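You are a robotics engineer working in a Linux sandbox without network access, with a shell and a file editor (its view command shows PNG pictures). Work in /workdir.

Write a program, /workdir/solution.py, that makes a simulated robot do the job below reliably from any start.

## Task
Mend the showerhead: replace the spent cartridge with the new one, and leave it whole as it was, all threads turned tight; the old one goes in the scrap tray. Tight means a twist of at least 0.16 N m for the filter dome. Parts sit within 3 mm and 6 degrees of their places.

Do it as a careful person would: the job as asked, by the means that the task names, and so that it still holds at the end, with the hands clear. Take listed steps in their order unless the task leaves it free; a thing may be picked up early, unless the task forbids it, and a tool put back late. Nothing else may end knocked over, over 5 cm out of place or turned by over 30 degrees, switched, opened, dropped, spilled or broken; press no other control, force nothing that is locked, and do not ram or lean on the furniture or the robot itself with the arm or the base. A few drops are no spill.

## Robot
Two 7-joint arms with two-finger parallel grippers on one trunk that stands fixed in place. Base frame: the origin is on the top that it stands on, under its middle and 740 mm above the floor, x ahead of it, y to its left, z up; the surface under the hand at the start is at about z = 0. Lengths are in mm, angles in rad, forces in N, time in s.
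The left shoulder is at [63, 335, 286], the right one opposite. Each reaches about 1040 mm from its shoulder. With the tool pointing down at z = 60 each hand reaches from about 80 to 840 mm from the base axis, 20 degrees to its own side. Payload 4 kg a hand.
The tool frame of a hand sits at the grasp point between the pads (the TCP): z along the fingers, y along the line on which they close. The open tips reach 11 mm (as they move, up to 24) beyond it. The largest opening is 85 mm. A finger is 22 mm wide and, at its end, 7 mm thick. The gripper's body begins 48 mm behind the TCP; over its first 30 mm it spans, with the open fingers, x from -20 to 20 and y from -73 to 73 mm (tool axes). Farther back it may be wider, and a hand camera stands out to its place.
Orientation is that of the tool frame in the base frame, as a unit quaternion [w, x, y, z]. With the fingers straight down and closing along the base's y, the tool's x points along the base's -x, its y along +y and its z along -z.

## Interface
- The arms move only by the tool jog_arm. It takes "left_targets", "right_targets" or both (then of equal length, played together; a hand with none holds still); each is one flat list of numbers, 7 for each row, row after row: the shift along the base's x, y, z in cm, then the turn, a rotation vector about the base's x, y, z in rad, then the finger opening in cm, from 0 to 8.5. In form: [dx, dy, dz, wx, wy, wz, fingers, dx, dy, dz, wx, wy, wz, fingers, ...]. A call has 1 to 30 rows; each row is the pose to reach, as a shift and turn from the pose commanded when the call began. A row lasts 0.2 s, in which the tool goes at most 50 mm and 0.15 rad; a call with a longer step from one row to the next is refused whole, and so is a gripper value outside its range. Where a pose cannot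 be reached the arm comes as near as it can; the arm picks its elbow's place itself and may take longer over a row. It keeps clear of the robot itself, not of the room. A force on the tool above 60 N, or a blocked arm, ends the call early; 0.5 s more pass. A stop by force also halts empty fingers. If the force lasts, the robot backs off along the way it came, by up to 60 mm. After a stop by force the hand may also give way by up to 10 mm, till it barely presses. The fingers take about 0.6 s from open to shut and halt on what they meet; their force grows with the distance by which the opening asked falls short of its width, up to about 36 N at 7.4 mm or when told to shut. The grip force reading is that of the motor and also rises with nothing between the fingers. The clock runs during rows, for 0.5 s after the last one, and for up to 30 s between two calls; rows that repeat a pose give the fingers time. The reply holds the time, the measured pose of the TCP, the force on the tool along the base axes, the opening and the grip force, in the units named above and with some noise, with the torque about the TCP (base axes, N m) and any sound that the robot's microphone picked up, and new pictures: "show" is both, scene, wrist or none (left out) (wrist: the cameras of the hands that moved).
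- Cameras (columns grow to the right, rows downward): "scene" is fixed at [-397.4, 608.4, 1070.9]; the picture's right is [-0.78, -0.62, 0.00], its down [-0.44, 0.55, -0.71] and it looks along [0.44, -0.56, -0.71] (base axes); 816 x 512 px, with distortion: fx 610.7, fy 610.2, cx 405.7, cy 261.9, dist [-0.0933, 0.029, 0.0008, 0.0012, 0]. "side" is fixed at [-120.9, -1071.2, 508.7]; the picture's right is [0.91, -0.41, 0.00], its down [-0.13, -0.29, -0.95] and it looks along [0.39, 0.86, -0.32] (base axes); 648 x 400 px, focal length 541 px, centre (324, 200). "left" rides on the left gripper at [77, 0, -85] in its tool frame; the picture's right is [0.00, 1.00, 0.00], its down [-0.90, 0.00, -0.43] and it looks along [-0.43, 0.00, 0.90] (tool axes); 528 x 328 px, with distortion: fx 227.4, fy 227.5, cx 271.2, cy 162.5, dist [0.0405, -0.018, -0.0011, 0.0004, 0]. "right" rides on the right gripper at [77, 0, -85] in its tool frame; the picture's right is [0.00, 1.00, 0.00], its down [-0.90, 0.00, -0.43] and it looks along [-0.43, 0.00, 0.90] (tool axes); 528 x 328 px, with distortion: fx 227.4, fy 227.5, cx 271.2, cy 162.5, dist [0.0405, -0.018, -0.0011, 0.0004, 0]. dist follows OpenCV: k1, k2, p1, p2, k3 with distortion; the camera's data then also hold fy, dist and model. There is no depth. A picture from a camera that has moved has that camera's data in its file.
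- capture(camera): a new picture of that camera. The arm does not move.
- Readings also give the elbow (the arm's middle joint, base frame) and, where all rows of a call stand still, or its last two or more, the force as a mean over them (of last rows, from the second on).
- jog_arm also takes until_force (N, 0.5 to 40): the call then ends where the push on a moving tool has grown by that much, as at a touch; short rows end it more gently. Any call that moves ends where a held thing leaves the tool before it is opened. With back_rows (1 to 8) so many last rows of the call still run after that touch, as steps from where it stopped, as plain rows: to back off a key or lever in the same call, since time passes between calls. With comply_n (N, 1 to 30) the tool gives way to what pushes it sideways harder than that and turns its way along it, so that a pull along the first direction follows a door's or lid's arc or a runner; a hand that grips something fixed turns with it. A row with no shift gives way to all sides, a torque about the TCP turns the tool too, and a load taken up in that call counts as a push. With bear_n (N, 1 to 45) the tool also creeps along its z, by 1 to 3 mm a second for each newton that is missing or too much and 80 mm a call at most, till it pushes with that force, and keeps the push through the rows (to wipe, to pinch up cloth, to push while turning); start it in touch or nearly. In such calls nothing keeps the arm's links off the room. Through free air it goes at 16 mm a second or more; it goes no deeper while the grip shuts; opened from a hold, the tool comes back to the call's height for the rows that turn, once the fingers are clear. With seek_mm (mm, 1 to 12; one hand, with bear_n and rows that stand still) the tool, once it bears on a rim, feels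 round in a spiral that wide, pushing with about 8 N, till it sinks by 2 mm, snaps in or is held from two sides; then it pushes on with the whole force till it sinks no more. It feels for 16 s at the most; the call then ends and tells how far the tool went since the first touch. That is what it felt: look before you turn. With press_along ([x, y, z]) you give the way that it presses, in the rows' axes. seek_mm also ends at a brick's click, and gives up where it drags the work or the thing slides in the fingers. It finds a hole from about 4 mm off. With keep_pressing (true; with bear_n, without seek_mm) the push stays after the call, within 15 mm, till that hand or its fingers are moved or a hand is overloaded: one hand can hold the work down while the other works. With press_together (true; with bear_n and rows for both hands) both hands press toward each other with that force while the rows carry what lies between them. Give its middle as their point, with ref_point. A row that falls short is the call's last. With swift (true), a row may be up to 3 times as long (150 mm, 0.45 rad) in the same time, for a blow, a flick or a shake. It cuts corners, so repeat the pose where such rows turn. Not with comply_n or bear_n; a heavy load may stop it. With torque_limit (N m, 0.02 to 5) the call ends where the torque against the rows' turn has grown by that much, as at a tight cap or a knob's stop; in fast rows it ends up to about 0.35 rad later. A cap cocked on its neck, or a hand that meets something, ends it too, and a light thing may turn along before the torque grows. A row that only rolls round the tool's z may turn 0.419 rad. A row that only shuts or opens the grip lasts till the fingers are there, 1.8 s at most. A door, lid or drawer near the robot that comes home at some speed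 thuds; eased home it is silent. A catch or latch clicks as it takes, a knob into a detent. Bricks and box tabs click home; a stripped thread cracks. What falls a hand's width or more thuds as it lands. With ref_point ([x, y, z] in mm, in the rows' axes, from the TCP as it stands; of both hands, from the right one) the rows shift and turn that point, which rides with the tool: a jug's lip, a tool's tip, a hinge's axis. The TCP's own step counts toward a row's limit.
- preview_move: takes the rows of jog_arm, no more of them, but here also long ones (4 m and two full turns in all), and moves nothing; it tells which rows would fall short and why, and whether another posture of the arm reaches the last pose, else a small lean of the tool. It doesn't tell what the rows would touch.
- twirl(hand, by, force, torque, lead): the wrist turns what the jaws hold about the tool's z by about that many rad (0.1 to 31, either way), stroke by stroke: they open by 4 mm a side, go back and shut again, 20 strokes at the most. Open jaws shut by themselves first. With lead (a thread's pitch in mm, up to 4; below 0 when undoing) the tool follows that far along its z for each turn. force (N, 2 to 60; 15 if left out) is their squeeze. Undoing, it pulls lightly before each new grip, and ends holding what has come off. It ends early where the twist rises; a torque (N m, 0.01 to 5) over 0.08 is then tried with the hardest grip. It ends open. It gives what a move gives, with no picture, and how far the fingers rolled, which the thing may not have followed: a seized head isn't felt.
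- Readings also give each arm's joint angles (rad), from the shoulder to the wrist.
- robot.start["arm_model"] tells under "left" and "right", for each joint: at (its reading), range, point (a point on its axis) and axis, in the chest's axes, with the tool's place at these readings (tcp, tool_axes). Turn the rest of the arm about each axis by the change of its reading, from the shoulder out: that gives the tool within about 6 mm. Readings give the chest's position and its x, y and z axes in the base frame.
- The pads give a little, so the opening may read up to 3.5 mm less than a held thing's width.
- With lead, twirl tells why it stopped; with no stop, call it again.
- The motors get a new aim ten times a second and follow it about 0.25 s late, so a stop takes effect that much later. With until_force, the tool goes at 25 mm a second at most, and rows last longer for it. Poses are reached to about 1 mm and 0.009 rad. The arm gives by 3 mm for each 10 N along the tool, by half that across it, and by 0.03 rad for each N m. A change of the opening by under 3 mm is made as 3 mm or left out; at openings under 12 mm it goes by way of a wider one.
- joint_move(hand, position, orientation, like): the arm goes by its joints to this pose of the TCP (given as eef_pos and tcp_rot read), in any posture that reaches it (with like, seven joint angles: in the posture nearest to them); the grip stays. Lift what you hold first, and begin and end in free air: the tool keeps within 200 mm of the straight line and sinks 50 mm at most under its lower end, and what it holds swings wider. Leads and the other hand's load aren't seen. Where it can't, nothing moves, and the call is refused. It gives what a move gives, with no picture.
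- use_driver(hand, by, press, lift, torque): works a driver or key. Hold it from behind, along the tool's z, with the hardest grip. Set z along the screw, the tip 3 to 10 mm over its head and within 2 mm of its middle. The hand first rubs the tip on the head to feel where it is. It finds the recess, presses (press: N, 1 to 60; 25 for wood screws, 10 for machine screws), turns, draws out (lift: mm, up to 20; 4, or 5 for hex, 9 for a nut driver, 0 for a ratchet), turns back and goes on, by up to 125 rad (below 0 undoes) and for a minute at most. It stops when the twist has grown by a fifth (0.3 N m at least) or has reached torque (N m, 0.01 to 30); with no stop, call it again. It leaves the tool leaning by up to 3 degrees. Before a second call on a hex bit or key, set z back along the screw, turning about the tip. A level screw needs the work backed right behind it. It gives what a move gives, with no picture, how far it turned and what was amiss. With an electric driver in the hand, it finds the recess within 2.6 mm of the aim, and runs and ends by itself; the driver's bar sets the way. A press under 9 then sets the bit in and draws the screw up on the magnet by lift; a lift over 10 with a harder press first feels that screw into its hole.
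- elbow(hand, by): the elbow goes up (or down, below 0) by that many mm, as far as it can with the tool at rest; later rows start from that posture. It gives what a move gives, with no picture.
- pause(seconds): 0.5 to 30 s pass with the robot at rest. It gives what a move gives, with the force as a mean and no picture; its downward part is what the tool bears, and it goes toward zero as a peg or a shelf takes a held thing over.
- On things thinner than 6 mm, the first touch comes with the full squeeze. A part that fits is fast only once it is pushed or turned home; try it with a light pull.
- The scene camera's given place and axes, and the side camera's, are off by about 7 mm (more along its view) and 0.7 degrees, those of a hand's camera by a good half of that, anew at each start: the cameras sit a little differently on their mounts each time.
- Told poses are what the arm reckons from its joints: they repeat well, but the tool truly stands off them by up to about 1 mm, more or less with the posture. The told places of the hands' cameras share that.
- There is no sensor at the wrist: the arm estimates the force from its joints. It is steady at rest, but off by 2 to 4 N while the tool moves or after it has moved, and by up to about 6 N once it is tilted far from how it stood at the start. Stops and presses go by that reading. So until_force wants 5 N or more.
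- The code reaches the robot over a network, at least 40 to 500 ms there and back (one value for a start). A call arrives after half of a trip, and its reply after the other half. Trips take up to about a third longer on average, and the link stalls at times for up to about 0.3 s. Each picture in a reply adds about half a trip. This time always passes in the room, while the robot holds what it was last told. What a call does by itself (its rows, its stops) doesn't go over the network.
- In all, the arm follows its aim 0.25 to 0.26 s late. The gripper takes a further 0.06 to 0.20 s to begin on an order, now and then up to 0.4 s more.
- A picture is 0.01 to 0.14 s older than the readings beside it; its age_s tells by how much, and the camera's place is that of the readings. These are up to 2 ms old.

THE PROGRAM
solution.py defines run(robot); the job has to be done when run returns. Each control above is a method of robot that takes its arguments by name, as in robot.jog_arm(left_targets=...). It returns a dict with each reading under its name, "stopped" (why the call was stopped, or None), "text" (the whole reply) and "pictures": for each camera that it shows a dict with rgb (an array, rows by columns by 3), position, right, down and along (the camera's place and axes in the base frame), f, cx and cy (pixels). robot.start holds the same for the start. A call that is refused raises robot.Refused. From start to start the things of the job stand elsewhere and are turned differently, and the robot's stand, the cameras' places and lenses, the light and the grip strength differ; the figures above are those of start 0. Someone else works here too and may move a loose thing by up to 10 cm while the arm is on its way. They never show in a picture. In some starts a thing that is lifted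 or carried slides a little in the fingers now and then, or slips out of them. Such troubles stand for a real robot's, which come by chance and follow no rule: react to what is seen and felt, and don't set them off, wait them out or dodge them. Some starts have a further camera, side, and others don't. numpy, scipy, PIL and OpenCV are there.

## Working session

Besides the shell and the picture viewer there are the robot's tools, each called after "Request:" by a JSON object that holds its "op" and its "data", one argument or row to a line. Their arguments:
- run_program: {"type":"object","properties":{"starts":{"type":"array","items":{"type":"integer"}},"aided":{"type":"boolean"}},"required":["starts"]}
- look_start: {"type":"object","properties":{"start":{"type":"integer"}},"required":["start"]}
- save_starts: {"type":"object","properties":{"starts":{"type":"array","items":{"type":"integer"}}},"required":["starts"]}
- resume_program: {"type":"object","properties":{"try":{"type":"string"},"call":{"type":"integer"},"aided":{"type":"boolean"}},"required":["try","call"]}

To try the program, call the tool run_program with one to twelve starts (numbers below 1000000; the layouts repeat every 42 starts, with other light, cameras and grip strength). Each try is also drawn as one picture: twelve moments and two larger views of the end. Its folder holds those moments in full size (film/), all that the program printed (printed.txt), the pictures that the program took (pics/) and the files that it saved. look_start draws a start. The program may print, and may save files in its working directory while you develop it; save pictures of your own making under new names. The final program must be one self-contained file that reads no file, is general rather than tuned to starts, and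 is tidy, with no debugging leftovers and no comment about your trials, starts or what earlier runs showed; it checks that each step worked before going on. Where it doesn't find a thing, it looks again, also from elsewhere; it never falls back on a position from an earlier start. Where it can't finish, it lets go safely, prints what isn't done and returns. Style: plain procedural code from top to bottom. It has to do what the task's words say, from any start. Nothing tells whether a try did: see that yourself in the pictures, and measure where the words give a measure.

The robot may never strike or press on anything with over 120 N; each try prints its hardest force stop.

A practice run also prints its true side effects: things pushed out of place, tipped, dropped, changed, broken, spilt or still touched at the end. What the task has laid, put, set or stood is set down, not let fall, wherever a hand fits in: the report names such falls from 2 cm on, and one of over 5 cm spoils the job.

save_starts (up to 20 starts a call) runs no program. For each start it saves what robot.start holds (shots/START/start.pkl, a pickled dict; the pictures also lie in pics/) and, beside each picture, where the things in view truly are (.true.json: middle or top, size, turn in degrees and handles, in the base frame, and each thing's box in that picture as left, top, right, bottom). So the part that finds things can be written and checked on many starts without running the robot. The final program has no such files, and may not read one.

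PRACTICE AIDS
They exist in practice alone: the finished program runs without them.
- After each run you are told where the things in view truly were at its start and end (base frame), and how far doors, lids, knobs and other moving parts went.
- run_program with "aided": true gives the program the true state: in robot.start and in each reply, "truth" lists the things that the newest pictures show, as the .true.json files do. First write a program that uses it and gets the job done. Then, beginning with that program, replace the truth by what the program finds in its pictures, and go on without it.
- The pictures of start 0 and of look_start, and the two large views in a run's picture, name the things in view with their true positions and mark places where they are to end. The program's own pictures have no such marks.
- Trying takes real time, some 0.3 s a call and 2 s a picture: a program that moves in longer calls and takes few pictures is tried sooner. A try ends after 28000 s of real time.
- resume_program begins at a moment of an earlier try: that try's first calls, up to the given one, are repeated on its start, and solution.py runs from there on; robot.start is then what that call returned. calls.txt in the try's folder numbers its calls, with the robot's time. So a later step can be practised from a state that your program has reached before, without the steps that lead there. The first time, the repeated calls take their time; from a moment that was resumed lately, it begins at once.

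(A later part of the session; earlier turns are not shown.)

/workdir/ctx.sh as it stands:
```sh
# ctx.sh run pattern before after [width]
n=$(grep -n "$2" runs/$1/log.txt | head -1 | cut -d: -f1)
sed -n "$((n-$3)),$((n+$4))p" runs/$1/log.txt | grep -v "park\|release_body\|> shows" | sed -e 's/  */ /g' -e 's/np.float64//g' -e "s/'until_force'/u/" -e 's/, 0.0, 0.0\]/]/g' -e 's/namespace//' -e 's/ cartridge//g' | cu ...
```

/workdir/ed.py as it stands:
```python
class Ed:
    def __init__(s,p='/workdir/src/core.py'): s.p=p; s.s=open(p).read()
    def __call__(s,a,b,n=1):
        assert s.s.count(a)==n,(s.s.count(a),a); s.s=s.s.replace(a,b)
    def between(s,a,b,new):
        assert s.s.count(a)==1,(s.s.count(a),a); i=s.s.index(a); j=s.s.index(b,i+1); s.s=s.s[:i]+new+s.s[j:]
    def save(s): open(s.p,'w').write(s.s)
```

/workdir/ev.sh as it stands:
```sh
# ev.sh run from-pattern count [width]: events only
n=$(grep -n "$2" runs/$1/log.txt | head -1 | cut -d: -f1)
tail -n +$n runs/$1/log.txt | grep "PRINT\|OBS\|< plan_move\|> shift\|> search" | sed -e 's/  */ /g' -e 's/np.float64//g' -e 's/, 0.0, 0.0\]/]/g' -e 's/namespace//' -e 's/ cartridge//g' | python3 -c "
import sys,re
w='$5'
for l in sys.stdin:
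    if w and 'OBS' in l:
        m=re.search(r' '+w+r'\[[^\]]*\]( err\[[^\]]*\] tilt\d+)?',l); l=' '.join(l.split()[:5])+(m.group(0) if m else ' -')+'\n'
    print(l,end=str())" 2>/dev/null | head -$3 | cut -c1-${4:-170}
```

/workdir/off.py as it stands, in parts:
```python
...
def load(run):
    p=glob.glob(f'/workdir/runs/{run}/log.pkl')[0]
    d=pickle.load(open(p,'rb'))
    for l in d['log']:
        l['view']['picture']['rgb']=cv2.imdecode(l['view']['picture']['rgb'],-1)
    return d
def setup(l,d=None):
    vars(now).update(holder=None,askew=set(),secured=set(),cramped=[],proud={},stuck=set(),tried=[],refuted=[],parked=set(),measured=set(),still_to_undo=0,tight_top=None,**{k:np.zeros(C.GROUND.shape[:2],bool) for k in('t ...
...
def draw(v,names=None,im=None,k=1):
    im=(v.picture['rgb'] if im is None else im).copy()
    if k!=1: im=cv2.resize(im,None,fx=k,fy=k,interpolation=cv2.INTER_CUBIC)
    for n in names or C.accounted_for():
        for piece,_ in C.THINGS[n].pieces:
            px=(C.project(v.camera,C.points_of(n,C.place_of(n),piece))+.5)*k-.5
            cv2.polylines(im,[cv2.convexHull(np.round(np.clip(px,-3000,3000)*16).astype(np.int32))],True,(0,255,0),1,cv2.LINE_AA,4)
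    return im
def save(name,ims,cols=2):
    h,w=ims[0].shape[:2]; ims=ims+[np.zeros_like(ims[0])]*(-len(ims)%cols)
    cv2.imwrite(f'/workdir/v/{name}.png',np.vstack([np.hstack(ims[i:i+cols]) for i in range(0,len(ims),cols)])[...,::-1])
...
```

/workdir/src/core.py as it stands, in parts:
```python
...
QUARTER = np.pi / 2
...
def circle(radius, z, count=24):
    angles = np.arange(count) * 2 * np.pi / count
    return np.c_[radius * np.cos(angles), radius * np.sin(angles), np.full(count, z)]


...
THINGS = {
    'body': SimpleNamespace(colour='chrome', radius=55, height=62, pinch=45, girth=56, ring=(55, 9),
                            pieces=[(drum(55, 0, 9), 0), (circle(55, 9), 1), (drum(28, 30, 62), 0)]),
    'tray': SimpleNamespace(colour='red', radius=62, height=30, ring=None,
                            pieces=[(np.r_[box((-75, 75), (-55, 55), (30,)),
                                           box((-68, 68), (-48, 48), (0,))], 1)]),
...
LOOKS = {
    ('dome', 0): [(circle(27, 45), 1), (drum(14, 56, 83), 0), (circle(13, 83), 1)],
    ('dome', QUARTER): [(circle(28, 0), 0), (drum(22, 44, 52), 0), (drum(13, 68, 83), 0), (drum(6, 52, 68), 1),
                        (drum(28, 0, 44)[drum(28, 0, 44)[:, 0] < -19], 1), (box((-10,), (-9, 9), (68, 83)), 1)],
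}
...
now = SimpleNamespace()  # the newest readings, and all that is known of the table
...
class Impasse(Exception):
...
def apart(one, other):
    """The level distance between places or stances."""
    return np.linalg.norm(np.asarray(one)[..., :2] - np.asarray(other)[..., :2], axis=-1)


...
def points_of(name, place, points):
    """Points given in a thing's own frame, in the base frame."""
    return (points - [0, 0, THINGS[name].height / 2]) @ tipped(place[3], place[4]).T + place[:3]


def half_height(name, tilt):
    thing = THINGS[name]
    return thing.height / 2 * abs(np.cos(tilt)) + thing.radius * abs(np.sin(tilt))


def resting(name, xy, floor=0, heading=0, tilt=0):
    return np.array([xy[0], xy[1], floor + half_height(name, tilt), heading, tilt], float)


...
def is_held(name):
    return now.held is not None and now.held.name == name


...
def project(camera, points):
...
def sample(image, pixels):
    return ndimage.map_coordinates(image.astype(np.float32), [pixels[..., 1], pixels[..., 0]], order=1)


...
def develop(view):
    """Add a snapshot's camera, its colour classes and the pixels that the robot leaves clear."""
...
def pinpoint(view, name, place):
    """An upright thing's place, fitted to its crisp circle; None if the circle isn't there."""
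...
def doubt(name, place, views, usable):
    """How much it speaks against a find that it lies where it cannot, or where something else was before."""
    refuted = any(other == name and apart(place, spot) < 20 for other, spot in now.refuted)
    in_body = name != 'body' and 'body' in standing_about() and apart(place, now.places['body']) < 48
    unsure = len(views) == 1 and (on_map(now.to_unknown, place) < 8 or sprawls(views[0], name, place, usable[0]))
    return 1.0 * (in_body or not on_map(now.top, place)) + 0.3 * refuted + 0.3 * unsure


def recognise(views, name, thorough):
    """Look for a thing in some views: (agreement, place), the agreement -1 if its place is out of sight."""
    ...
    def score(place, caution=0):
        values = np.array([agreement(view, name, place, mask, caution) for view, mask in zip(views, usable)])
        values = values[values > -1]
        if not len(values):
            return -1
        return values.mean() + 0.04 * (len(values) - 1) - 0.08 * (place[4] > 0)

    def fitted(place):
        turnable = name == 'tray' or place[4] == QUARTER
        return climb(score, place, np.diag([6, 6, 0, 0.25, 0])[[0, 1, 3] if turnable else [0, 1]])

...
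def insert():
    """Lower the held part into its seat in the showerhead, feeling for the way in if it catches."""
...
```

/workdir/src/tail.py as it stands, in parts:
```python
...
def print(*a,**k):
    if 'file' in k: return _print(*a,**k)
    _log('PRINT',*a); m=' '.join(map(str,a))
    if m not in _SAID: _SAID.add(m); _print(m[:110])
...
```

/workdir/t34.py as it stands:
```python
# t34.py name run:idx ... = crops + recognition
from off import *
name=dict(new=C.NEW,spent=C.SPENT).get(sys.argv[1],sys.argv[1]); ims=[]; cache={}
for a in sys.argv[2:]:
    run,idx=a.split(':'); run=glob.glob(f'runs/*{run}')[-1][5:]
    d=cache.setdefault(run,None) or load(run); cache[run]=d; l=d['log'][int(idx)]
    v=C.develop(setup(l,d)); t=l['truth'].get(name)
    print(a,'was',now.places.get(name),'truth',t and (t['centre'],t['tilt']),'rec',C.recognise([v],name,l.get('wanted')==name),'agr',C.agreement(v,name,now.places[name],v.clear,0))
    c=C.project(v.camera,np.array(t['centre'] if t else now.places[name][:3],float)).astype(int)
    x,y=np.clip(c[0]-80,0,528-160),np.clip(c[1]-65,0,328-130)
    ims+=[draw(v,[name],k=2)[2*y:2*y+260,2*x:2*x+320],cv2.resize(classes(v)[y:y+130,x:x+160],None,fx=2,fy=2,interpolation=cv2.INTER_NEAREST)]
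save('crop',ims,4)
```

View /workdir/v/crop.png

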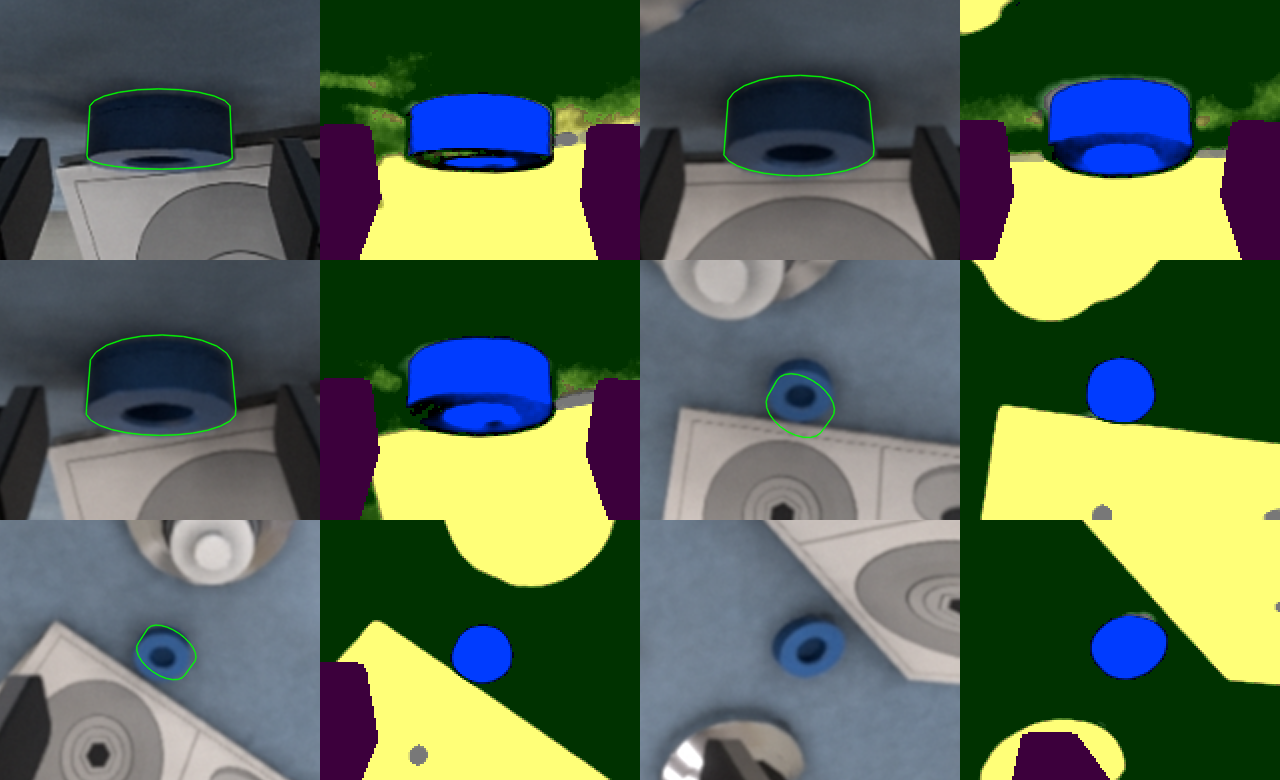

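```bash
cd /workdir && sh ctx.sh 035_start238 "PRINT found no way" 9 0 260; echo; sh ev.sh 035_start228 "PRINT CHAOS dome" 32 150 dome; echo; sh ctx.sh 035_start241 "PRINT the dome slipped" 4 0; sh ev.sh 035_start241 "PRINT the dome slipped" 44 150 dome
```

```text
[ 586.9] > set_down table
[ 586.9] PRINT found no way to put the cap on the table

[ 469.2] PRINT CHAOS dome 54
[ 474.4] > search dome
[ 475.8] OBS#46 l dome -
[ 480.0] OBS#47 l dome dome[241.6, -86.7, 41.5] err[-2.4, -5.7] tilt113
[ 482.7] OBS#48 l body dome[243.4, -87.7, 41.5] err[-0.6, -6.7] tilt113
[ 482.7] < plan_move (hand='left', grasp=array([243.45, -87.68, 36.25, -2.62, 0. ]), rise=(79.75), pitch=0, goal='body') 0.1s
[ 487.7] OBS#49 l dome -
[ 487.7] > search dome
[ 491.3] OBS#50 l dome -
[ 495.9] OBS#51 l dome -
[ 499.1] OBS#52 l dome -
[ 506.1] OBS#53 l dome -
[ 509.9] OBS#54 l dome -
[ 515.2] OBS#55 l dome dome[240.8, -119.0, 41.5] err[-3.2, -38.0] tilt113
[ 517.4] < plan_move (hand='left', grasp=array([ 240.75, -119. , 36.25, -2.62, 0. ]), rise=(79.75), pitch=0, goal='body') 0.1s
[ 520.4] OBS#56 l dome dome[235.3, -111.5, 41.5] err[-8.7, -30.5] tilt113
[ 522.2] < plan_move (hand='left', grasp=array([ 235.3 , -111.45, 36.25, -2.62, 0. ]), rise=(79.75), pitch=0, goal='body') 0.2s
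[ 523.5] OBS#57 l dome dome[233.5, -112.1, 41.5] err[-10.5, -31.1] tilt113
[ 528.7] OBS#58 l None -
[ 528.7] PRINT the dome is no longer between the fingers
[ 536.9] OBS#59 l body dome[235.8, -115.7, 41.5] err[-14.2, -32.7] tilt112
[ 536.9] < plan_move (hand='left', grasp=array([ 235.76, -115.7 , 36.25, -3.14, 0. ]), rise=(79.75), pitch=0, goal='body') 0.1s
[ 540.7] OBS#60 l dome -
[ 540.7] > search dome
[ 544.2] OBS#61 l dome -
[ 549.0] OBS#62 l dome -
[ 553.7] OBS#63 l dome -
[ 559.6] OBS#64 l dome -
[ 564.1] OBS#65 l dome -
[ 571.2] OBS#66 l dome -
[ 584.8] OBS#67 r dome -
[ 591.3] OBS#68 r dome -

[ 565.4] jog_ l 3 [ 208.8 -296.9 38.6 -1.88 0. ] w 55.4 F [-0.5, -0.3, -0.1] Mz 0.09 e 29 
[ 566.7] > lose dome
[ 566.7] < lose None 0.0s
[ 566.7] jog_ l 4 [ 209.1 -296.1 76.5 -1.88 0.01] w 47.2 F [0.5, -0.9, -1.1] Mz -0.16 e 30 stopped in row 4 (left hand): the held thing left the tool; the comman
[ 566.7] PRINT the dome slipped out of the fingers
[ 566.7] PRINT the dome slipped out of the fingers
[ 571.5] > search dome
[ 573.3] OBS#80 l dome dome[218.5, -276.2, 41.5] err[3.5, 16.8] tilt90
[ 577.1] OBS#81 l body dome[211.8, -273.2, 41.5] err[-3.2, 19.8] tilt90
[ 578.5] < plan_move (hand='left', grasp=array([ 211.75, -273.25, 36.25, -1.83, 0. ]), rise=(79.75), pitch=0, goal='body') 0.1s
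[ 581.2] OBS#82 l dome dome[220.8, -280.0, 41.5] err[5.8, 13.0] tilt90
[ 581.2] < plan_move (hand='left', grasp=array([ 220.75, -280. , 36.25, -2.36, 0. ]), rise=(79.75), pitch=0, goal='body') 0.1s
[ 583.5] OBS#83 l dome dome[213.3, -279.2, 41.5] err[-1.7, 13.8] tilt90
[ 588.5] OBS#84 l None dome[214.8, -274.7, 41.5] err[2.8, 17.3] tilt90
[ 594.5] OBS#85 l body -
[ 616.4] PRINT the dome does not go into its seat
[ 621.6] OBS#87 l table -
[ 629.7] OBS#88 l dome dome[201.0, -308.0, 28.0, -1.9, 1.6] err[0.0, 0.0] tilt90
[ 636.8] OBS#89 l body dome[202.5, -308.0, 28.0, -1.9, 1.6] err[1.5, 0.0] tilt90
[ 636.8] < plan_move None 0.0s
[ 636.8] < plan_move (hand='left', grasp=array([ 206.8 , -293.11, 38.25, 1.29, 0. ]), rise=(50.75), pitch=0, goal='table') 0.4s
[ 643.9] OBS#90 l dome dome[200.2, -308.0, 28.0, -1.8, 1.6] err[-0.8, 0.0] tilt90
[ 647.7] OBS#91 l None dome[200.2, -308.0, 28.0, -1.9, 1.6] err[-0.8, 0.0] tilt90
[ 658.3] OBS#92 l table -
[ 665.8] OBS#93 l dome dome[200.3, -309.8, 28.0, 2.1, 1.6] err[0.3, 1.2] tilt90
[ 665.8] < plan_move None 0.0s
[ 665.8] < plan_move (hand='left', grasp=array([ 206.5 , -320.6 , 37.79, -1.05, -0.3 ]), rise=(51.20780098646254), pitch=0, goal='table') 0.4s
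[ 668.0] OBS#94 l dome dome[200.3, -309.1, 28.0, 2.1, 1.6] err[0.3, 1.9] tilt90
[ 671.9] OBS#95 l None dome[199.5, -309.1, 28.0, 2.2, 1.6] err[-0.5, 1.9] tilt90
[ 677.6] OBS#96 l table -
[ 685.5] OBS#97 l dome dome[203.3, -311.1, 28.0, 1.3, 1.6] err[1.3, 0.9] tilt90
[ 685.5] < plan_move None 0.0s
[ 687.9] < plan_move (hand='left', grasp=array([ 200.66, -321.82, 37.23, 1.33, 0.45]), rise=(51.770417200885056), pitch=-1.5707963267948966, goal='tab
[ 695.8] OBS#98 l dome dome[203.3, -312.6, 28.0, 1.2, 1.6] err[1.3, -0.6] tilt90
[ 699.8] OBS#99 l None dome[203.3, -309.6, 28.0, 1.2, 1.6] err[1.3, 2.4] tilt90
[ 703.5] PRINT found no way to put the dome on the table
[ 703.5] PRINT found no way to put the dome on the table
[ 703.5] PRINT found no way to put the dome on the table
[ 716.1] > search dome
[ 723.5] OBS#100 l dome dome[205.2, -312.2, 28.0, 1.3, 1.6] err[1.2, -0.2] tilt90
[ 727.4] OBS#101 l body -
[ 727.4] < plan_move None 0.0s
[ 729.9] < plan_move (hand='left', grasp=array([ 202.52, -322.95, 37.23, 1.32, 0.45]), rise=(51.770417200885056), pitch=-1.5707963267948966, goal='tab
[ 739.6] OBS#102 l dome dome[205.2, -312.2, 28.0, 1.3, 1.6] err[1.2, -0.2] tilt90
[ 743.6] OBS#103 l None dome[206.8, -308.5, 28.0, 1.3, 1.6] err[2.8, 3.5] tilt90
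[ 747.2] PRINT found no way to put the dome on the table
[ 747.2] PRINT found no way to put the dome on the table
[ 747.2] PRINT found no way to put the dome on the table
[ 759.5] > search dome
```

```bash
cd /workdir && python3 t34.py dome 035_start228:47 035_start228:48 035_start228:49 035_start228:57 035_start241:80 035_start241:81 035_start241:82 035_start241:84 | cut -c1-200; grep -n "703.5\]" runs/035_start241/log.txt | grep -v park | cut -c1-330 | head -12; grep -n "586.9\]" runs/035_start238/log.txt | grep -v park | cut -c1-330 | head -8
```

```text
035_start228:47 was [225.8   48.88  41.5    0.     0.  ] truth ([244.0, -81.0, 28.0], 113) rec (np.float64(0.5779808976678), array([244.25, -90.25,  41.5 ,   0.  ,   0.  ])) agr -0.0002952169452328235
035_start228:48 was [241.61 -86.67  41.5    0.     0.  ] truth ([244.0, -81.0, 28.0], 113) rec (np.float64(0.5730009138584137), array([241.61, -86.67,  41.5 ,   0.  ,   0.  ])) agr 0.4730009138584137
035_start228:49 was [243.45 -87.68  41.5    0.     0.  ] truth ([244.0, -81.0, 28.0], 113) rec (np.float64(0.482312662847518), array([245.  , -70.5 ,  28.  ,   1.45,   1.57])) agr 0.3533121645450592
035_start228:57 was [ 235.3  -111.45   41.5     0.      0.  ] truth ([244.0, -81.0, 28.0], 113) rec (np.float64(0.5460787773132324), array([ 239.05, -111.45,   41.5 ,    0.  ,    0.  ])) agr 0.4089912
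035_start241:80 was [ 204.58 -310.28   41.5     0.      0.  ] truth ([215.0, -293.0, 28.0], 90) rec (np.float64(0.6509185403064139), array([ 218.5 , -276.25,   41.5 ,    0.  ,    0.  ])) agr 0.2320798
035_start241:81 was [ 218.5  -276.25   41.5     0.      0.  ] truth ([215.0, -293.0, 28.0], 90) rec (np.float64(0.6135383605957031), array([ 211.75, -273.25,   41.5 ,    0.  ,    0.  ])) agr 0.3598899
035_start241:82 was [ 211.75 -273.25   41.5     0.      0.  ] truth ([215.0, -293.0, 28.0], 90) rec (np.float64(0.7504436582326889), array([ 220.75, -280.  ,   41.5 ,    0.  ,    0.  ])) agr 0.3063547
035_start241:84 was [ 213.26 -279.24   41.5     0.      0.  ] truth ([212.0, -292.0, 28.0], 90) rec (np.float64(0.6904951691627502), array([ 214.76, -274.74,   41.5 ,    0.  ,    0.  ])) agr 0.5466898
862:[ 703.5]   jog_ l 4  [ 201.4  -323.1    75.8     1.33    0.44] w 54.5 F [-0.6, -0.4, -0.2] Mz 0.15 e -53 
863:[ 703.5] < take True 0.6s
864:[ 703.5] > set_down table
865:[ 703.5] PRINT found no way to put the dome on the table
866:[ 703.5] > recover
867:[ 703.5] > set_down table
868:[ 703.5] PRINT found no way to put the dome on the table
869:[ 703.5] > set_down table
870:[ 703.5] PRINT found no way to put the dome on the table
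611:[ 586.9]   jog_ l 2  [ 324.9  -133.4    50.2    -3.14    0.45] w 40.4 F [-1.2, 2.8, -0.7] Mz -0.2 e -5 
612:[ 586.9] < take True 0.6s
613:[ 586.9] > set_down table
622:[ 586.9] PRINT found no way to put the cap on the table
623:[ 586.9] > recover
624:[ 586.9] > set_down table
633:[ 586.9] PRINT found no way to put the cap on the table
634:[ 586.9] > set_down table
```

View /workdir/v/crop.png

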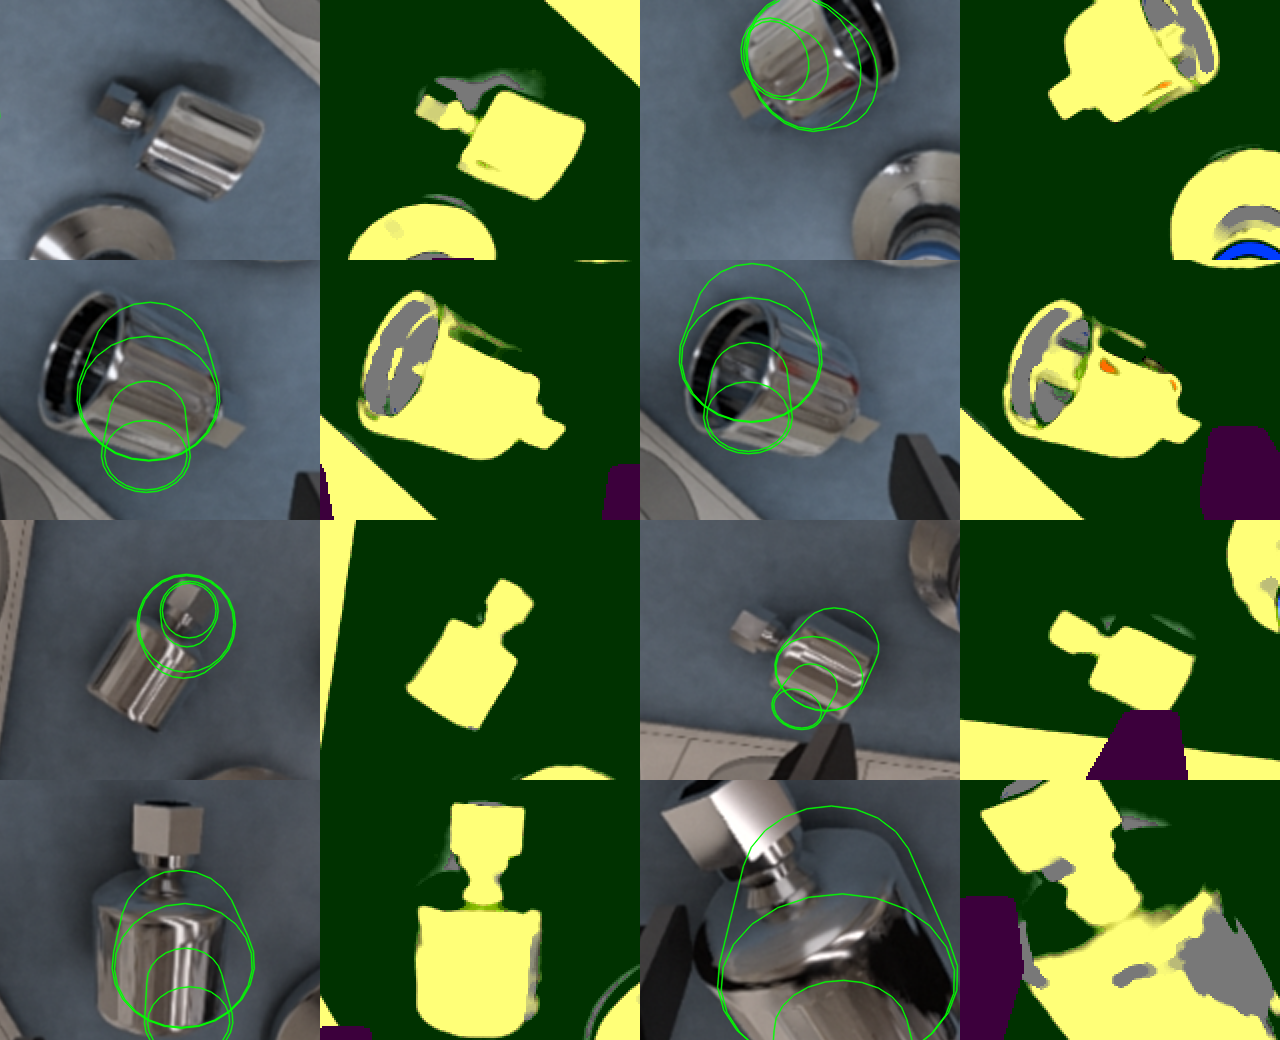

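```bash
cd /workdir && cat t22.py; python3 - <<'EOF'
s=open('/workdir/off.py').read()
s=s.replace("""    return d
def setup""","""        l['state']=_ren(l['state']); l['truth']=_ren(l['truth']); l['wanted']=_ren(l.get('wanted'))
    return d
def _ren(x):
    if isinstance(x,str): return dict(new=C.NEW,spent=C.SPENT).get(x,x)
    if isinstance(x,dict): return {_ren(k):_ren(v) for k,v in x.items()}
    if isinstance(x,(list,set,tuple)): return type(x)(_ren(v) for v in x)
    if isinstance(x,NS): return NS(**_ren(vars(x)))
    return x
def setup""")
open('/workdir/off.py','w').write(s)
EOF
nproc; sed -n 614,621p runs/035_start238/log.txt | cut -c1-260
```

```text
# benchmark: treat each loose thing as lost in every logged view; recall and false finds
from off import *
import os, collections
from multiprocessing import Pool
names=sys.argv[1].split(',')
def one(run):
    try: d=load(run)
    except Exception as e: return []
    out=[]
    for i,l in enumerate(d['log']):
        if i<6 or not l['truth'] or 'tray' not in l['state']['places']: continue
        v=setup(l,d)
        try: C.develop(v)
        except Exception: continue
        if v.camera.position[2]<200: continue
        for name in names:
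            setup(l,d)
            if name in now.stack or C.is_held(name) or name not in now.places: continue
            now.lost.add(name); now.refuted=[]
            val,pl=C.recognise([v],name,True)
            t=l['truth'].get(name)
            if t is None: out.append((run,i,name,None,val,pl,None,None)); continue
            c=np.array(t['centre'],float); px=C.project(v.camera,c)
            vis=(20<px[0]<508 and 20<px[1]<308 and v.clear[int(px[1]),int(px[0])] and C.apart(c,v.camera.position)<1.6*v.camera.position[2])
            out.append((run,i,name,(c,t['tilt'],vis),val,pl,np.linalg.norm(c-v.camera.position),C.apart(c,v.camera.position)/v.camera.position[2]))
    return out
if __name__=='__main__':
    runs=sorted(r for r in os.listdir('runs') if r[:3] in sys.argv[2].split(',') and os.path.exists(f'runs/{r}/log.pkl'))
    res=[x for o in Pool(os.cpu_count()).map(one,runs) for x in o]
    pickle.dump(res,open('t22.pkl','wb'))
    for name in names:
        st=collections.defaultdict(lambda:[0,0]); false=[]
        for run,i,n,t,val,pl,dist,el in res:
            if n!=name: continue
            hit=val>=0.5 and t is not None and C.apart(pl,t[0])<15
            if val>=0.5 and not hit: false.append((run[-7:],i,round(val,2),pl.round(1).tolist(),None if t is None else t[0].tolist()))
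            if t is not None and t[2] and t[0][2]>0:
                k=(int(round(t[1]/90)),'near' if dist<300 else 'mid' if dist<450 else 'far','steep' if el<0.5 else 'obl'); st[k][0]+=hit; st[k][1]+=1
        print(name,{k:f'{a}/{b}' for k,(a,b) in sorted(st.items())}); print('  false',len(false)); [print('   ',f) for f in false[:12]]
2
[ 586.9] > park right
[ 586.9] < park True 0.0s
[ 586.9] > park right
[ 586.9] < park True 0.0s
[ 586.9] > park right
[ 586.9] < park True 0.0s
[ 586.9] > park right
[ 586.9] < park True 0.0s
```

View /workdir/runs/035_start237/film.png

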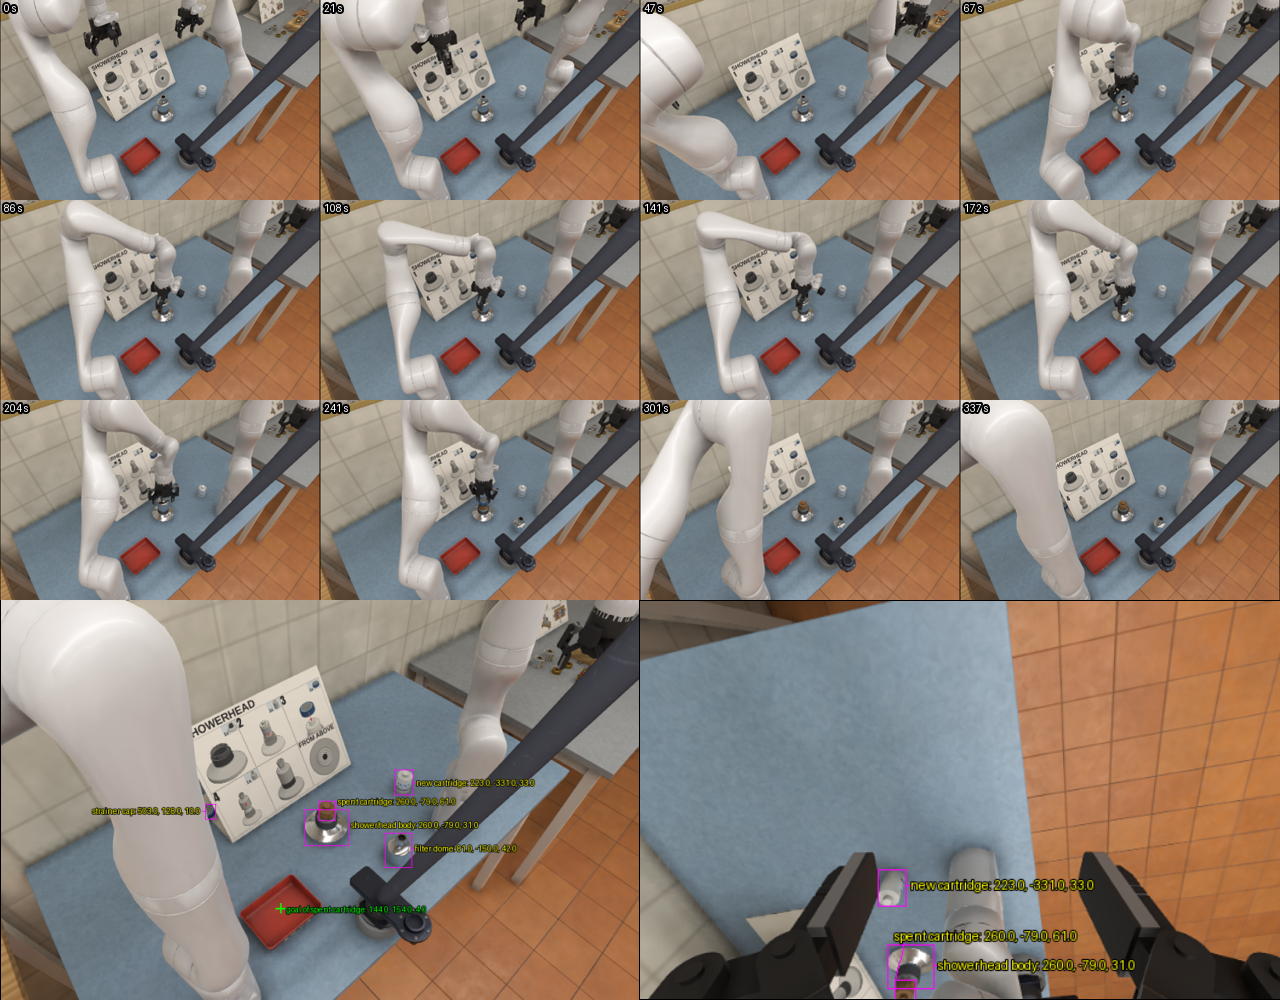

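```bash
cd /workdir && cp src/core.py src/core_v7.py && cat > e42.py <<'EOF'
from ed import Ed
rep=Ed()
rep("""QUARTER = np.pi / 2
""","""QUARTER = np.pi / 2
NOSE_DOWN = 1.25 * QUARTER  # the tilt of a dome that lies on its shoulder and its nut
""")
rep("""STRAINER = [""","""LOOKS['dome', NOSE_DOWN] = LOOKS['dome', QUARTER]
STRAINER = [""")
rep("""    return np.array([xy[0], xy[1], floor + half_height(name, tilt), heading, tilt], float)
""","""    height = THINGS[name].radius if tilt == NOSE_DOWN else half_height(name, tilt)
    return np.array([xy[0], xy[1], floor + height, heading, tilt], float)
""")
rep("""    if apart(place, view.camera.position) > 2.2 * (view.camera.position[2] - place[2]):
        return -1
""","""    offset, height = apart(place, view.camera.position), view.camera.position[2] - place[2]
    if offset > max(2.2 * height, 150):
        return -1
""")
rep("""    unseen = 1 - in_frame""","""    if name == 'dome' and place[4] == 0 and offset < 2 * (height - thing.height / 2):  # its inlet must show dark
        inlet = project(view.camera, points_of(name, place, circle(4, thing.height)))
        against += 0.35 * sample(view.clear & (view.darkness < 0.6), inlet).mean()
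    unseen = 1 - in_frame""")
rep("""    return ([resting(name, xy, floor, 0, tilt) for tilt in ((0, np.pi) if name == 'cap' else (0,))]
            + [resting(name, xy + offset, floor, np.arctan2(offset[1], offset[0]), QUARTER)
               for offset in circle(20 if name == 'dome' else 3, 0, 12)])
""","""    on_end = (0, np.pi) if name == 'cap' else (0,)
    on_side, off_centre = ((QUARTER, NOSE_DOWN), 20) if name == 'dome' else ((QUARTER,), 3)
    return ([resting(name, xy, floor, 0, tilt) for tilt in on_end]
            + [resting(name, xy + offset, floor, np.arctan2(offset[1], offset[0]), tilt)
               for tilt in on_side for offset in circle(off_centre, 0, 12)])
""")
rep("turnable = name == 'tray' or place[4] == QUARTER","turnable = name == 'tray' or 0 < place[4] < np.pi")
rep.between("        for tilt, count in ((0, 3 * len(views))","    return max(fits, key=lambda fit: fit[0], default","""        finds = [fitted(place) for tilt, count in ((0, 3 * len(views)), (QUARTER, 4), (NOSE_DOWN, 4), (np.pi, 2))
                 for place in [guess for guess in guesses if guess[4] == tilt][:count]]
        for value, place in finds:
            if not any(rival > value and apart(place, other) < 20 for rival, other in finds):
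                value = score(place, 1.0 / len(views)) - doubt(name, place, views, usable) - 0.2 * (not thorough)
                fits.append((max(value, 0), place))
""")
rep.save()
EOF
python3 e42.py && cat > t35.py <<'EOF'
# t35.py module name batches : recognition incl. pose class, lost (thorough) and tracked
import sys, importlib
sys.path.insert(0,'/workdir/src')
sys.modules['core']=importlib.import_module(sys.argv[1])
from off import *
import os, collections
from multiprocessing import Pool
cv2.setNumThreads(1)
name=dict(new=C.NEW,spent=C.SPENT).get(sys.argv[2],sys.argv[2])
def one(run):
    try: d=load(run)
    except Exception as e: return []
    out=[]; cnt=collections.Counter()
    for i,l in enumerate(d['log']):
        if i<6 or not l['truth'] or 'tray' not in l['state']['places']: continue
        v=setup(l,d)
        if name in now.stack or C.is_held(name) or name not in now.places: continue
        t=l['truth'].get(name)
        try: C.develop(v)
        except Exception: continue
        vis=False
        if t:
            c=np.array(t['centre'],float); px=C.project(v.camera,c)
            vis=(40<px[0]<488 and 40<px[1]<288 and v.clear[int(px[1]),int(px[0])] and C.apart(c,v.camera.position)<max(130,1.2*v.camera.position[2]) and 0<c[2]<46)
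        key=(min((0,90,113,180),key=lambda a:abs(a-t['tilt'])),'low' if v.camera.position[2]<150 else 'hi') if vis else None
        cnt[key]+=1
        if cnt[key]>(4 if not key or key[0]==0 else 14): continue
        tr=C.recognise([v],name,False) if vis and name not in now.lost else None
        now.lost.add(name); now.refuted=[]
        out.append((run,i,key,t and c,C.recognise([v],name,True) if not key or key[1]=='hi' else None,tr))
    return out
if __name__=='__main__':
    runs=sorted(r for r in os.listdir('runs') if r[:3] in sys.argv[3].split(',') and os.path.exists(f'runs/{r}/log.pkl'))
    res=[x for o in Pool(2).map(one,runs,1) for x in o]
    for j,tag in ((4,'lost'),(5,'tracked')):
        st=collections.defaultdict(collections.Counter); bad=[]
        for r in res:
            if r[j] is None: continue
            val,pl=r[j]; k=r[2]
            o='none' if val<0.5 else 'false' if r[3] is None or C.apart(pl,r[3])>30 else 'ok' if not k else int(round(np.degrees(pl[4])+.01))
            st[k][o]+=1
            if k and o!=k[0] or o=='false': bad.append(f'{r[0]}:{r[1]}')
        print(tag,{k:dict(v) for k,v in sorted(st.items(),key=str)}); open(f'bad_{tag}.txt','w').write(' '.join(bad))
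EOF
export OMP_NUM_THREADS=1; time python3 t35.py core_v7 dome 024,028,035; python3 t35.py core dome 024,028,035
```

```text
lost {(0, 'hi'): {0: 68, 90: 4, 'none': 3}, (113, 'hi'): {0: 5, 'none': 21, 'false': 3, 90: 13}, (90, 'hi'): {90: 41, 'none': 23, 'false': 2, 0: 2}, None: {'none': 92, 'ok': 7, 'false': 1}}
tracked {(0, 'hi'): {0: 70, 'none': 1}, (0, 'low'): {0: 20, 'none': 1}, (113, 'hi'): {0: 3, 'none': 9, 'false': 4, 90: 10}, (113, 'low'): {'none': 3, 90: 4}, (90, 'hi'): {'false': 2, 90: 35, 'none': 3, 0: 4}, (90, 'low'): {90: 25, 'none': 5, 0: 1}}
lost {(0, 'hi'): {0: 69, 'none': 3, 113: 2, 90: 1}, (113, 'hi'): {113: 26, 'none': 11, 'false': 4, 90: 1}, (90, 'hi'): {90: 32, 'none': 20, 113: 13, 'false': 3}, None: {'none': 93, 'ok': 5, 'false': 2}}
tracked {(0, 'hi'): {0: 70, 'none': 1}, (0, 'low'): {0: 20, 'none': 1}, (113, 'hi'): {'none': 12, 0: 2, 113: 2, 90: 10}, (113, 'low'): {'none': 3, 90: 4}, (90, 'hi'): {'false': 2, 90: 38, 'none': 4}, (90, 'low'): {90: 26, 'none': 4, 0: 1}}
real	0m50.391s
user	1m33.017s
sys	0m5.081s
```

```bash
cd /workdir && cat > t36.py <<'EOF'
# t36.py name file [skip] : crops of the bad cases with the best fit
from off import *
name=dict(new=C.NEW,spent=C.SPENT).get(sys.argv[1],sys.argv[1]); ims=[]; last=None
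for a in open(sys.argv[2]).read().split():
    run,idx=a.split(':')
    if run!=last: d=load(run); last=run
    l=d['log'][int(idx)]; v=C.develop(setup(l,d)); t=l['truth'].get(name)
    now.lost.add(name); now.refuted=[]; val,pl=C.recognise([v],name,True)
    if t and pl is not None and val>=0.5 and C.apart(pl,t['centre'])<30 and abs(np.degrees(pl[4])-t['tilt'])<40: continue
    dbt=C.doubt(name,pl,[v],[v.clear]) if pl is not None else 0
    if pl is not None: now.places[name]=pl
    c=C.project(v.camera,np.array(t['centre'] if t and val<0.5 else pl[:3],float)).astype(int)
    x,y=np.clip(c[0]-70,0,528-140),np.clip(c[1]-60,0,328-120)
    im=draw(v,[name])[y:y+120,x:x+140].copy(); cv2.putText(im,f'{run[9:]}:{idx} {val:.2f} d{dbt:.1f}',(1,10),0,0.38,(255,255,0),1)
    ims+=[im]
print(len(ims)); save('crop',ims[:54],9)
EOF
python3 t36.py dome bad_lost.txt
```

```text
46
```

View /workdir/v/crop.png

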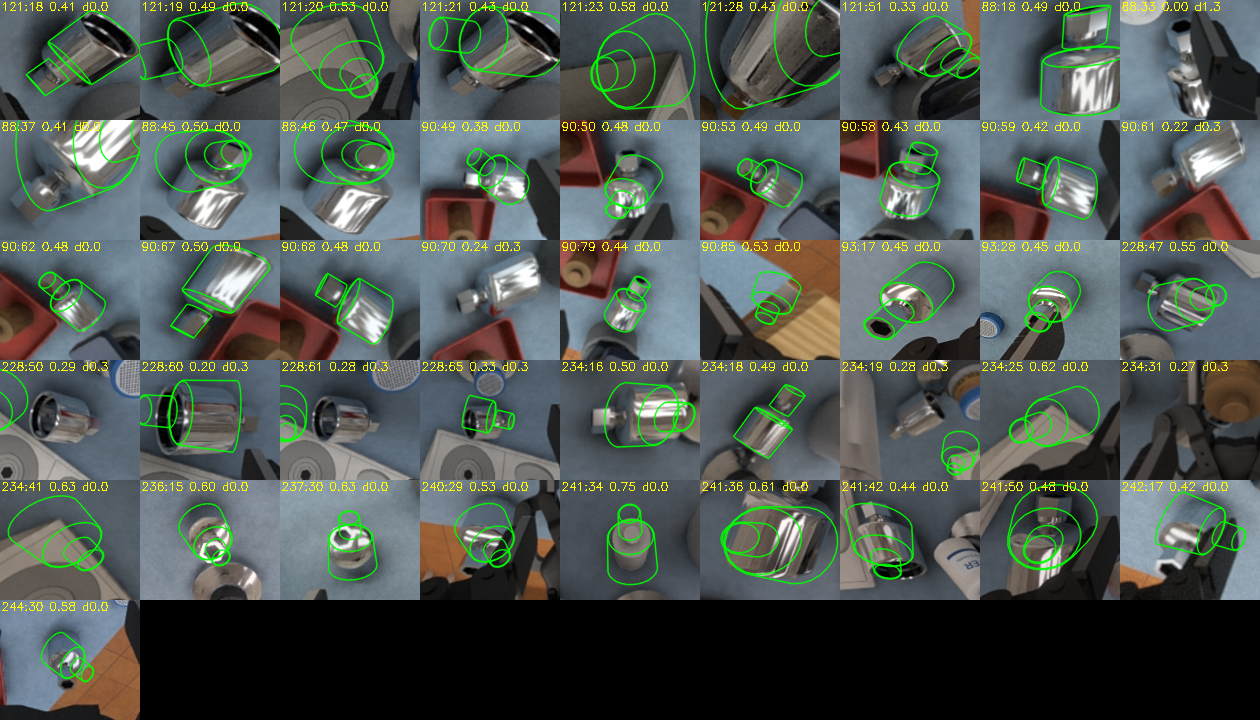

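```bash
cd /workdir && cat > t37.py <<'EOF'
# gather lying/upright dome views into one small pickle
from off import *
import os, collections
out=[]
for run in sorted(r for r in os.listdir('runs') if r[:3] in sys.argv[1].split(',') and os.path.exists(f'runs/{r}/log.pkl')):
    d=load(run); cnt=collections.Counter(); name='dome'; keep=[]
    for i,l in enumerate(d['log']):
        if i<6 or not l['truth'] or 'tray' not in l['state']['places']: continue
        v=setup(l,d)
        if name in now.stack or C.is_held(name) or name not in now.places: continue
        t=l['truth'].get(name)
        try: C.develop(v)
        except Exception: continue
        vis=False
        if t:
            c=np.array(t['centre'],float); px=C.project(v.camera,c)
            vis=(40<px[0]<488 and 40<px[1]<288 and v.clear[int(px[1]),int(px[0])] and C.apart(c,v.camera.position)<max(130,1.2*v.camera.position[2]) and 0<c[2]<46)
        key=(min((0,90,113,180),key=lambda a:abs(a-t['tilt'])),'low' if v.camera.position[2]<150 else 'hi') if vis else None
        cnt[key]+=1
        if cnt[key]>(6 if not key else 4 if key[0]==0 else 14): continue
        keep.append((i,l,key))
    out.append((run,dict(maps=d['maps']),keep))
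pickle.dump(out,open('domes.pkl','wb')); print(t, sum(len(k) for *_,k in out))
EOF
python3 t37.py 024,028,035; python3 t34.py dome 028_start90:59 028_start90:68 028_start121:18 028_start121:19 028_start88:45 035_start234:18 035_start228:50 035_start237:30 >/dev/null
```

```text
{'name': 'filter dome', 'centre': [194.0, -24.0, 42.0], 'size': [56.0, 56.0, 83.0], 'yaw': -51.0, 'tilt': 0, 'foot_top_z': [0.0, 83.0]} 394
```

View /workdir/v/crop.png

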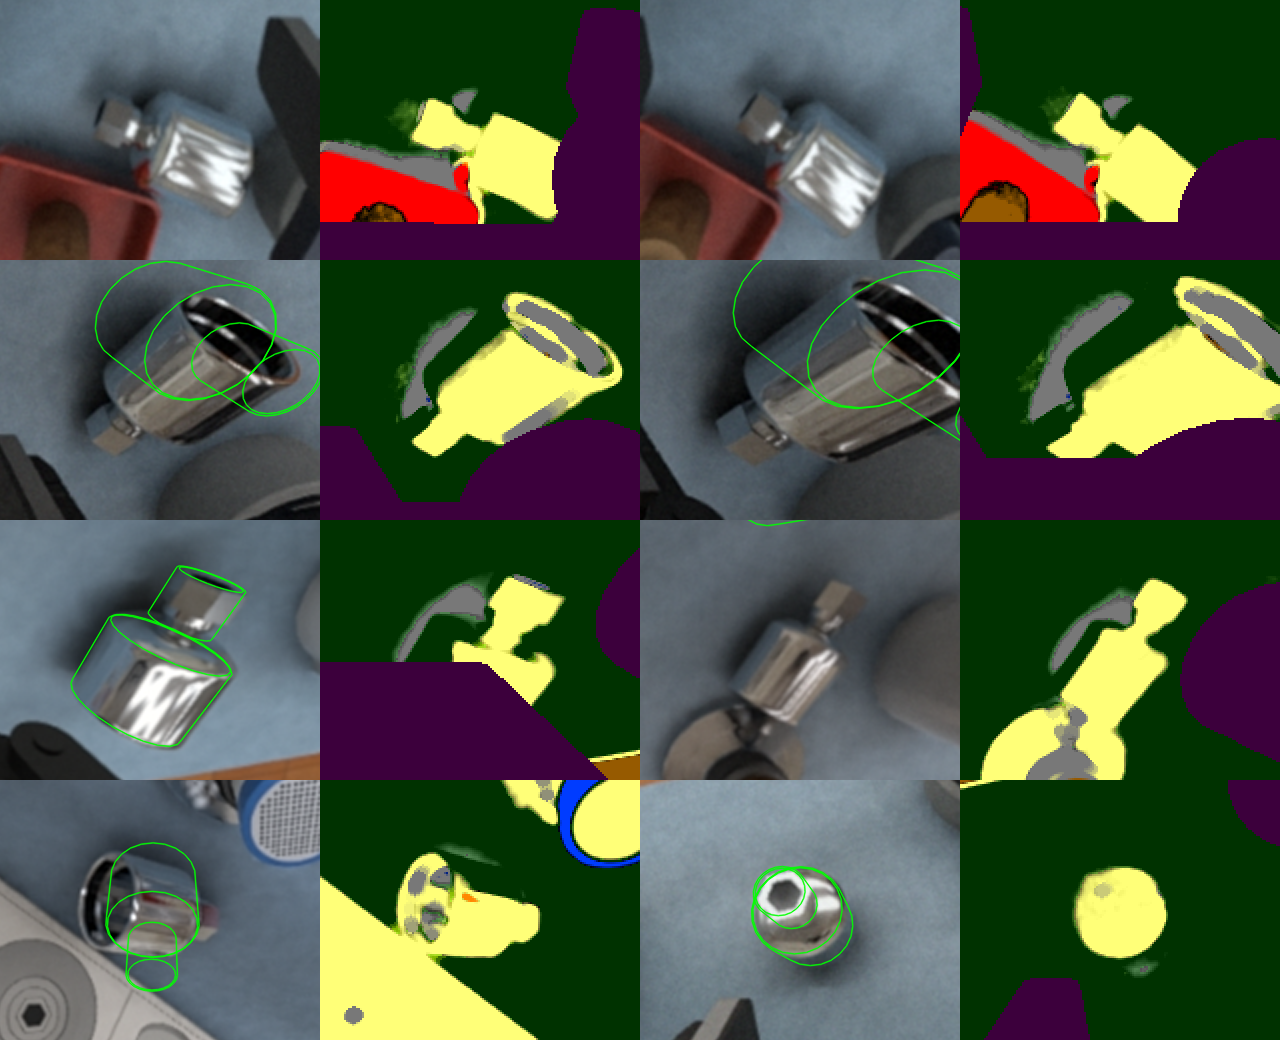

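```bash
cd /workdir && cat > t38.py <<'EOF'
from off import *
import os
from multiprocessing import Pool
def one(run):
    d=load(run); out=[]
    for i,l in enumerate(d['log']):
        t=l['truth'].get('dome')
        if i<10 or not t or t['tilt']>3: continue
        v=setup(l,d)
        if C.is_held('dome'): continue
        C.develop(v); p=np.r_[t['centre'],0,0.]
        if np.linalg.norm(p[:3]-v.camera.position)>380: continue
        e=C.pinpoint(v,'dome',p); p=p if e is None else e
        px=lambda r: C.project(v.camera,C.points_of('dome',p,C.circle(r,83)))
        if C.sample(v.clear,px(11)).min()<.9: continue
        a,b=C.sample(v.darkness,px(4)),C.sample(v.darkness,px(10.7))
        out.append((np.median(a),np.median(a-b),C.apart(p,v.camera.position)/(v.camera.position[2]-p[2]-41.5),e is not None,'dome' in now.stack,int(run[9:]),i))
    return out
if __name__=='__main__':
    runs=sorted(r for r in os.listdir('runs') if r[:3] in '029,030,031,032,034,035'.split(',') and os.path.exists(f'runs/{r}/log.pkl'))
    R=np.array([x for o in Pool(2).map(one,runs) for x in o],float); print(len(R))
    for lo,hi in ((0,.3),(.3,.5),(.5,.8),(.8,1.3),(1.3,2),(2,9)):
        r=R[(R[:,2]>=lo)&(R[:,2]<hi)]
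        if len(r): print(lo,len(r),'dark',np.percentile(r[:,0],[0,2,10,50]),'contrast',np.percentile(r[:,1],[0,2,10,50]),'pin',r[:,3].mean().round(2))
    print(R[np.argsort(R[:,0])[:10]]); print(R[np.argsort(R[:,1])[:6]]); print(R[(R[:,5]==233)&(R[:,6]==55)])
EOF
python3 t38.py
```

```text
526
0 2 dark [1.16 1.16 1.16 1.16] contrast [0.75 0.76 0.8  1.01] pin 1.0
0.3 21 dark [0.45 0.46 0.48 1.32] contrast [0.26 0.54 0.97 1.13] pin 1.0
0.5 412 dark [0.45 0.64 0.8  1.61] contrast [1.03 1.27 1.35 1.62] pin 1.0
0.8 52 dark [0.61 0.68 0.8  1.68] contrast [0.99 1.22 1.37 1.77] pin 1.0
1.3 25 dark [0.94 0.96 1.52 1.97] contrast [1.33 1.37 1.61 2.1 ] pin 1.0
2 14 dark [1.07 1.19 1.53 1.87] contrast [0.05 0.18 0.68 1.76] pin 1.0
[[  0.45   1.03   0.56   1.     0.   236.    15.  ]
 [  0.45   0.98   0.41   1.     0.   237.    30.  ]
 [  0.46   1.16   0.49   1.     0.   151.    15.  ]
 [  0.48   1.22   0.5    1.     0.   227.    12.  ]
 [  0.5    1.17   0.75   1.     0.   223.    36.  ]
 [  0.54   1.36   0.65   1.     1.   163.    11.  ]
 [  0.56   1.31   0.65   1.     1.   227.    11.  ]
 [  0.57   1.25   0.69   1.     1.   174.    11.  ]
 [  0.58   1.35   0.68   1.     0.   238.    18.  ]
 [  0.6    1.02   0.4    1.     0.   242.    50.  ]]
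[[  1.77   0.05   2.79   1.     0.   130.    23.  ]
 [  1.5    0.26   0.35   1.     0.   234.    69.  ]
 [  1.07   0.56   3.08   1.     0.   226.    23.  ]
 [  1.17   0.75   0.25   1.     0.   242.    15.  ]
 [  1.18   0.95   0.35   1.     1.   222.    13.  ]
 [  1.53   0.95   3.23   1.     0.   173.    31.  ]]
[]
```

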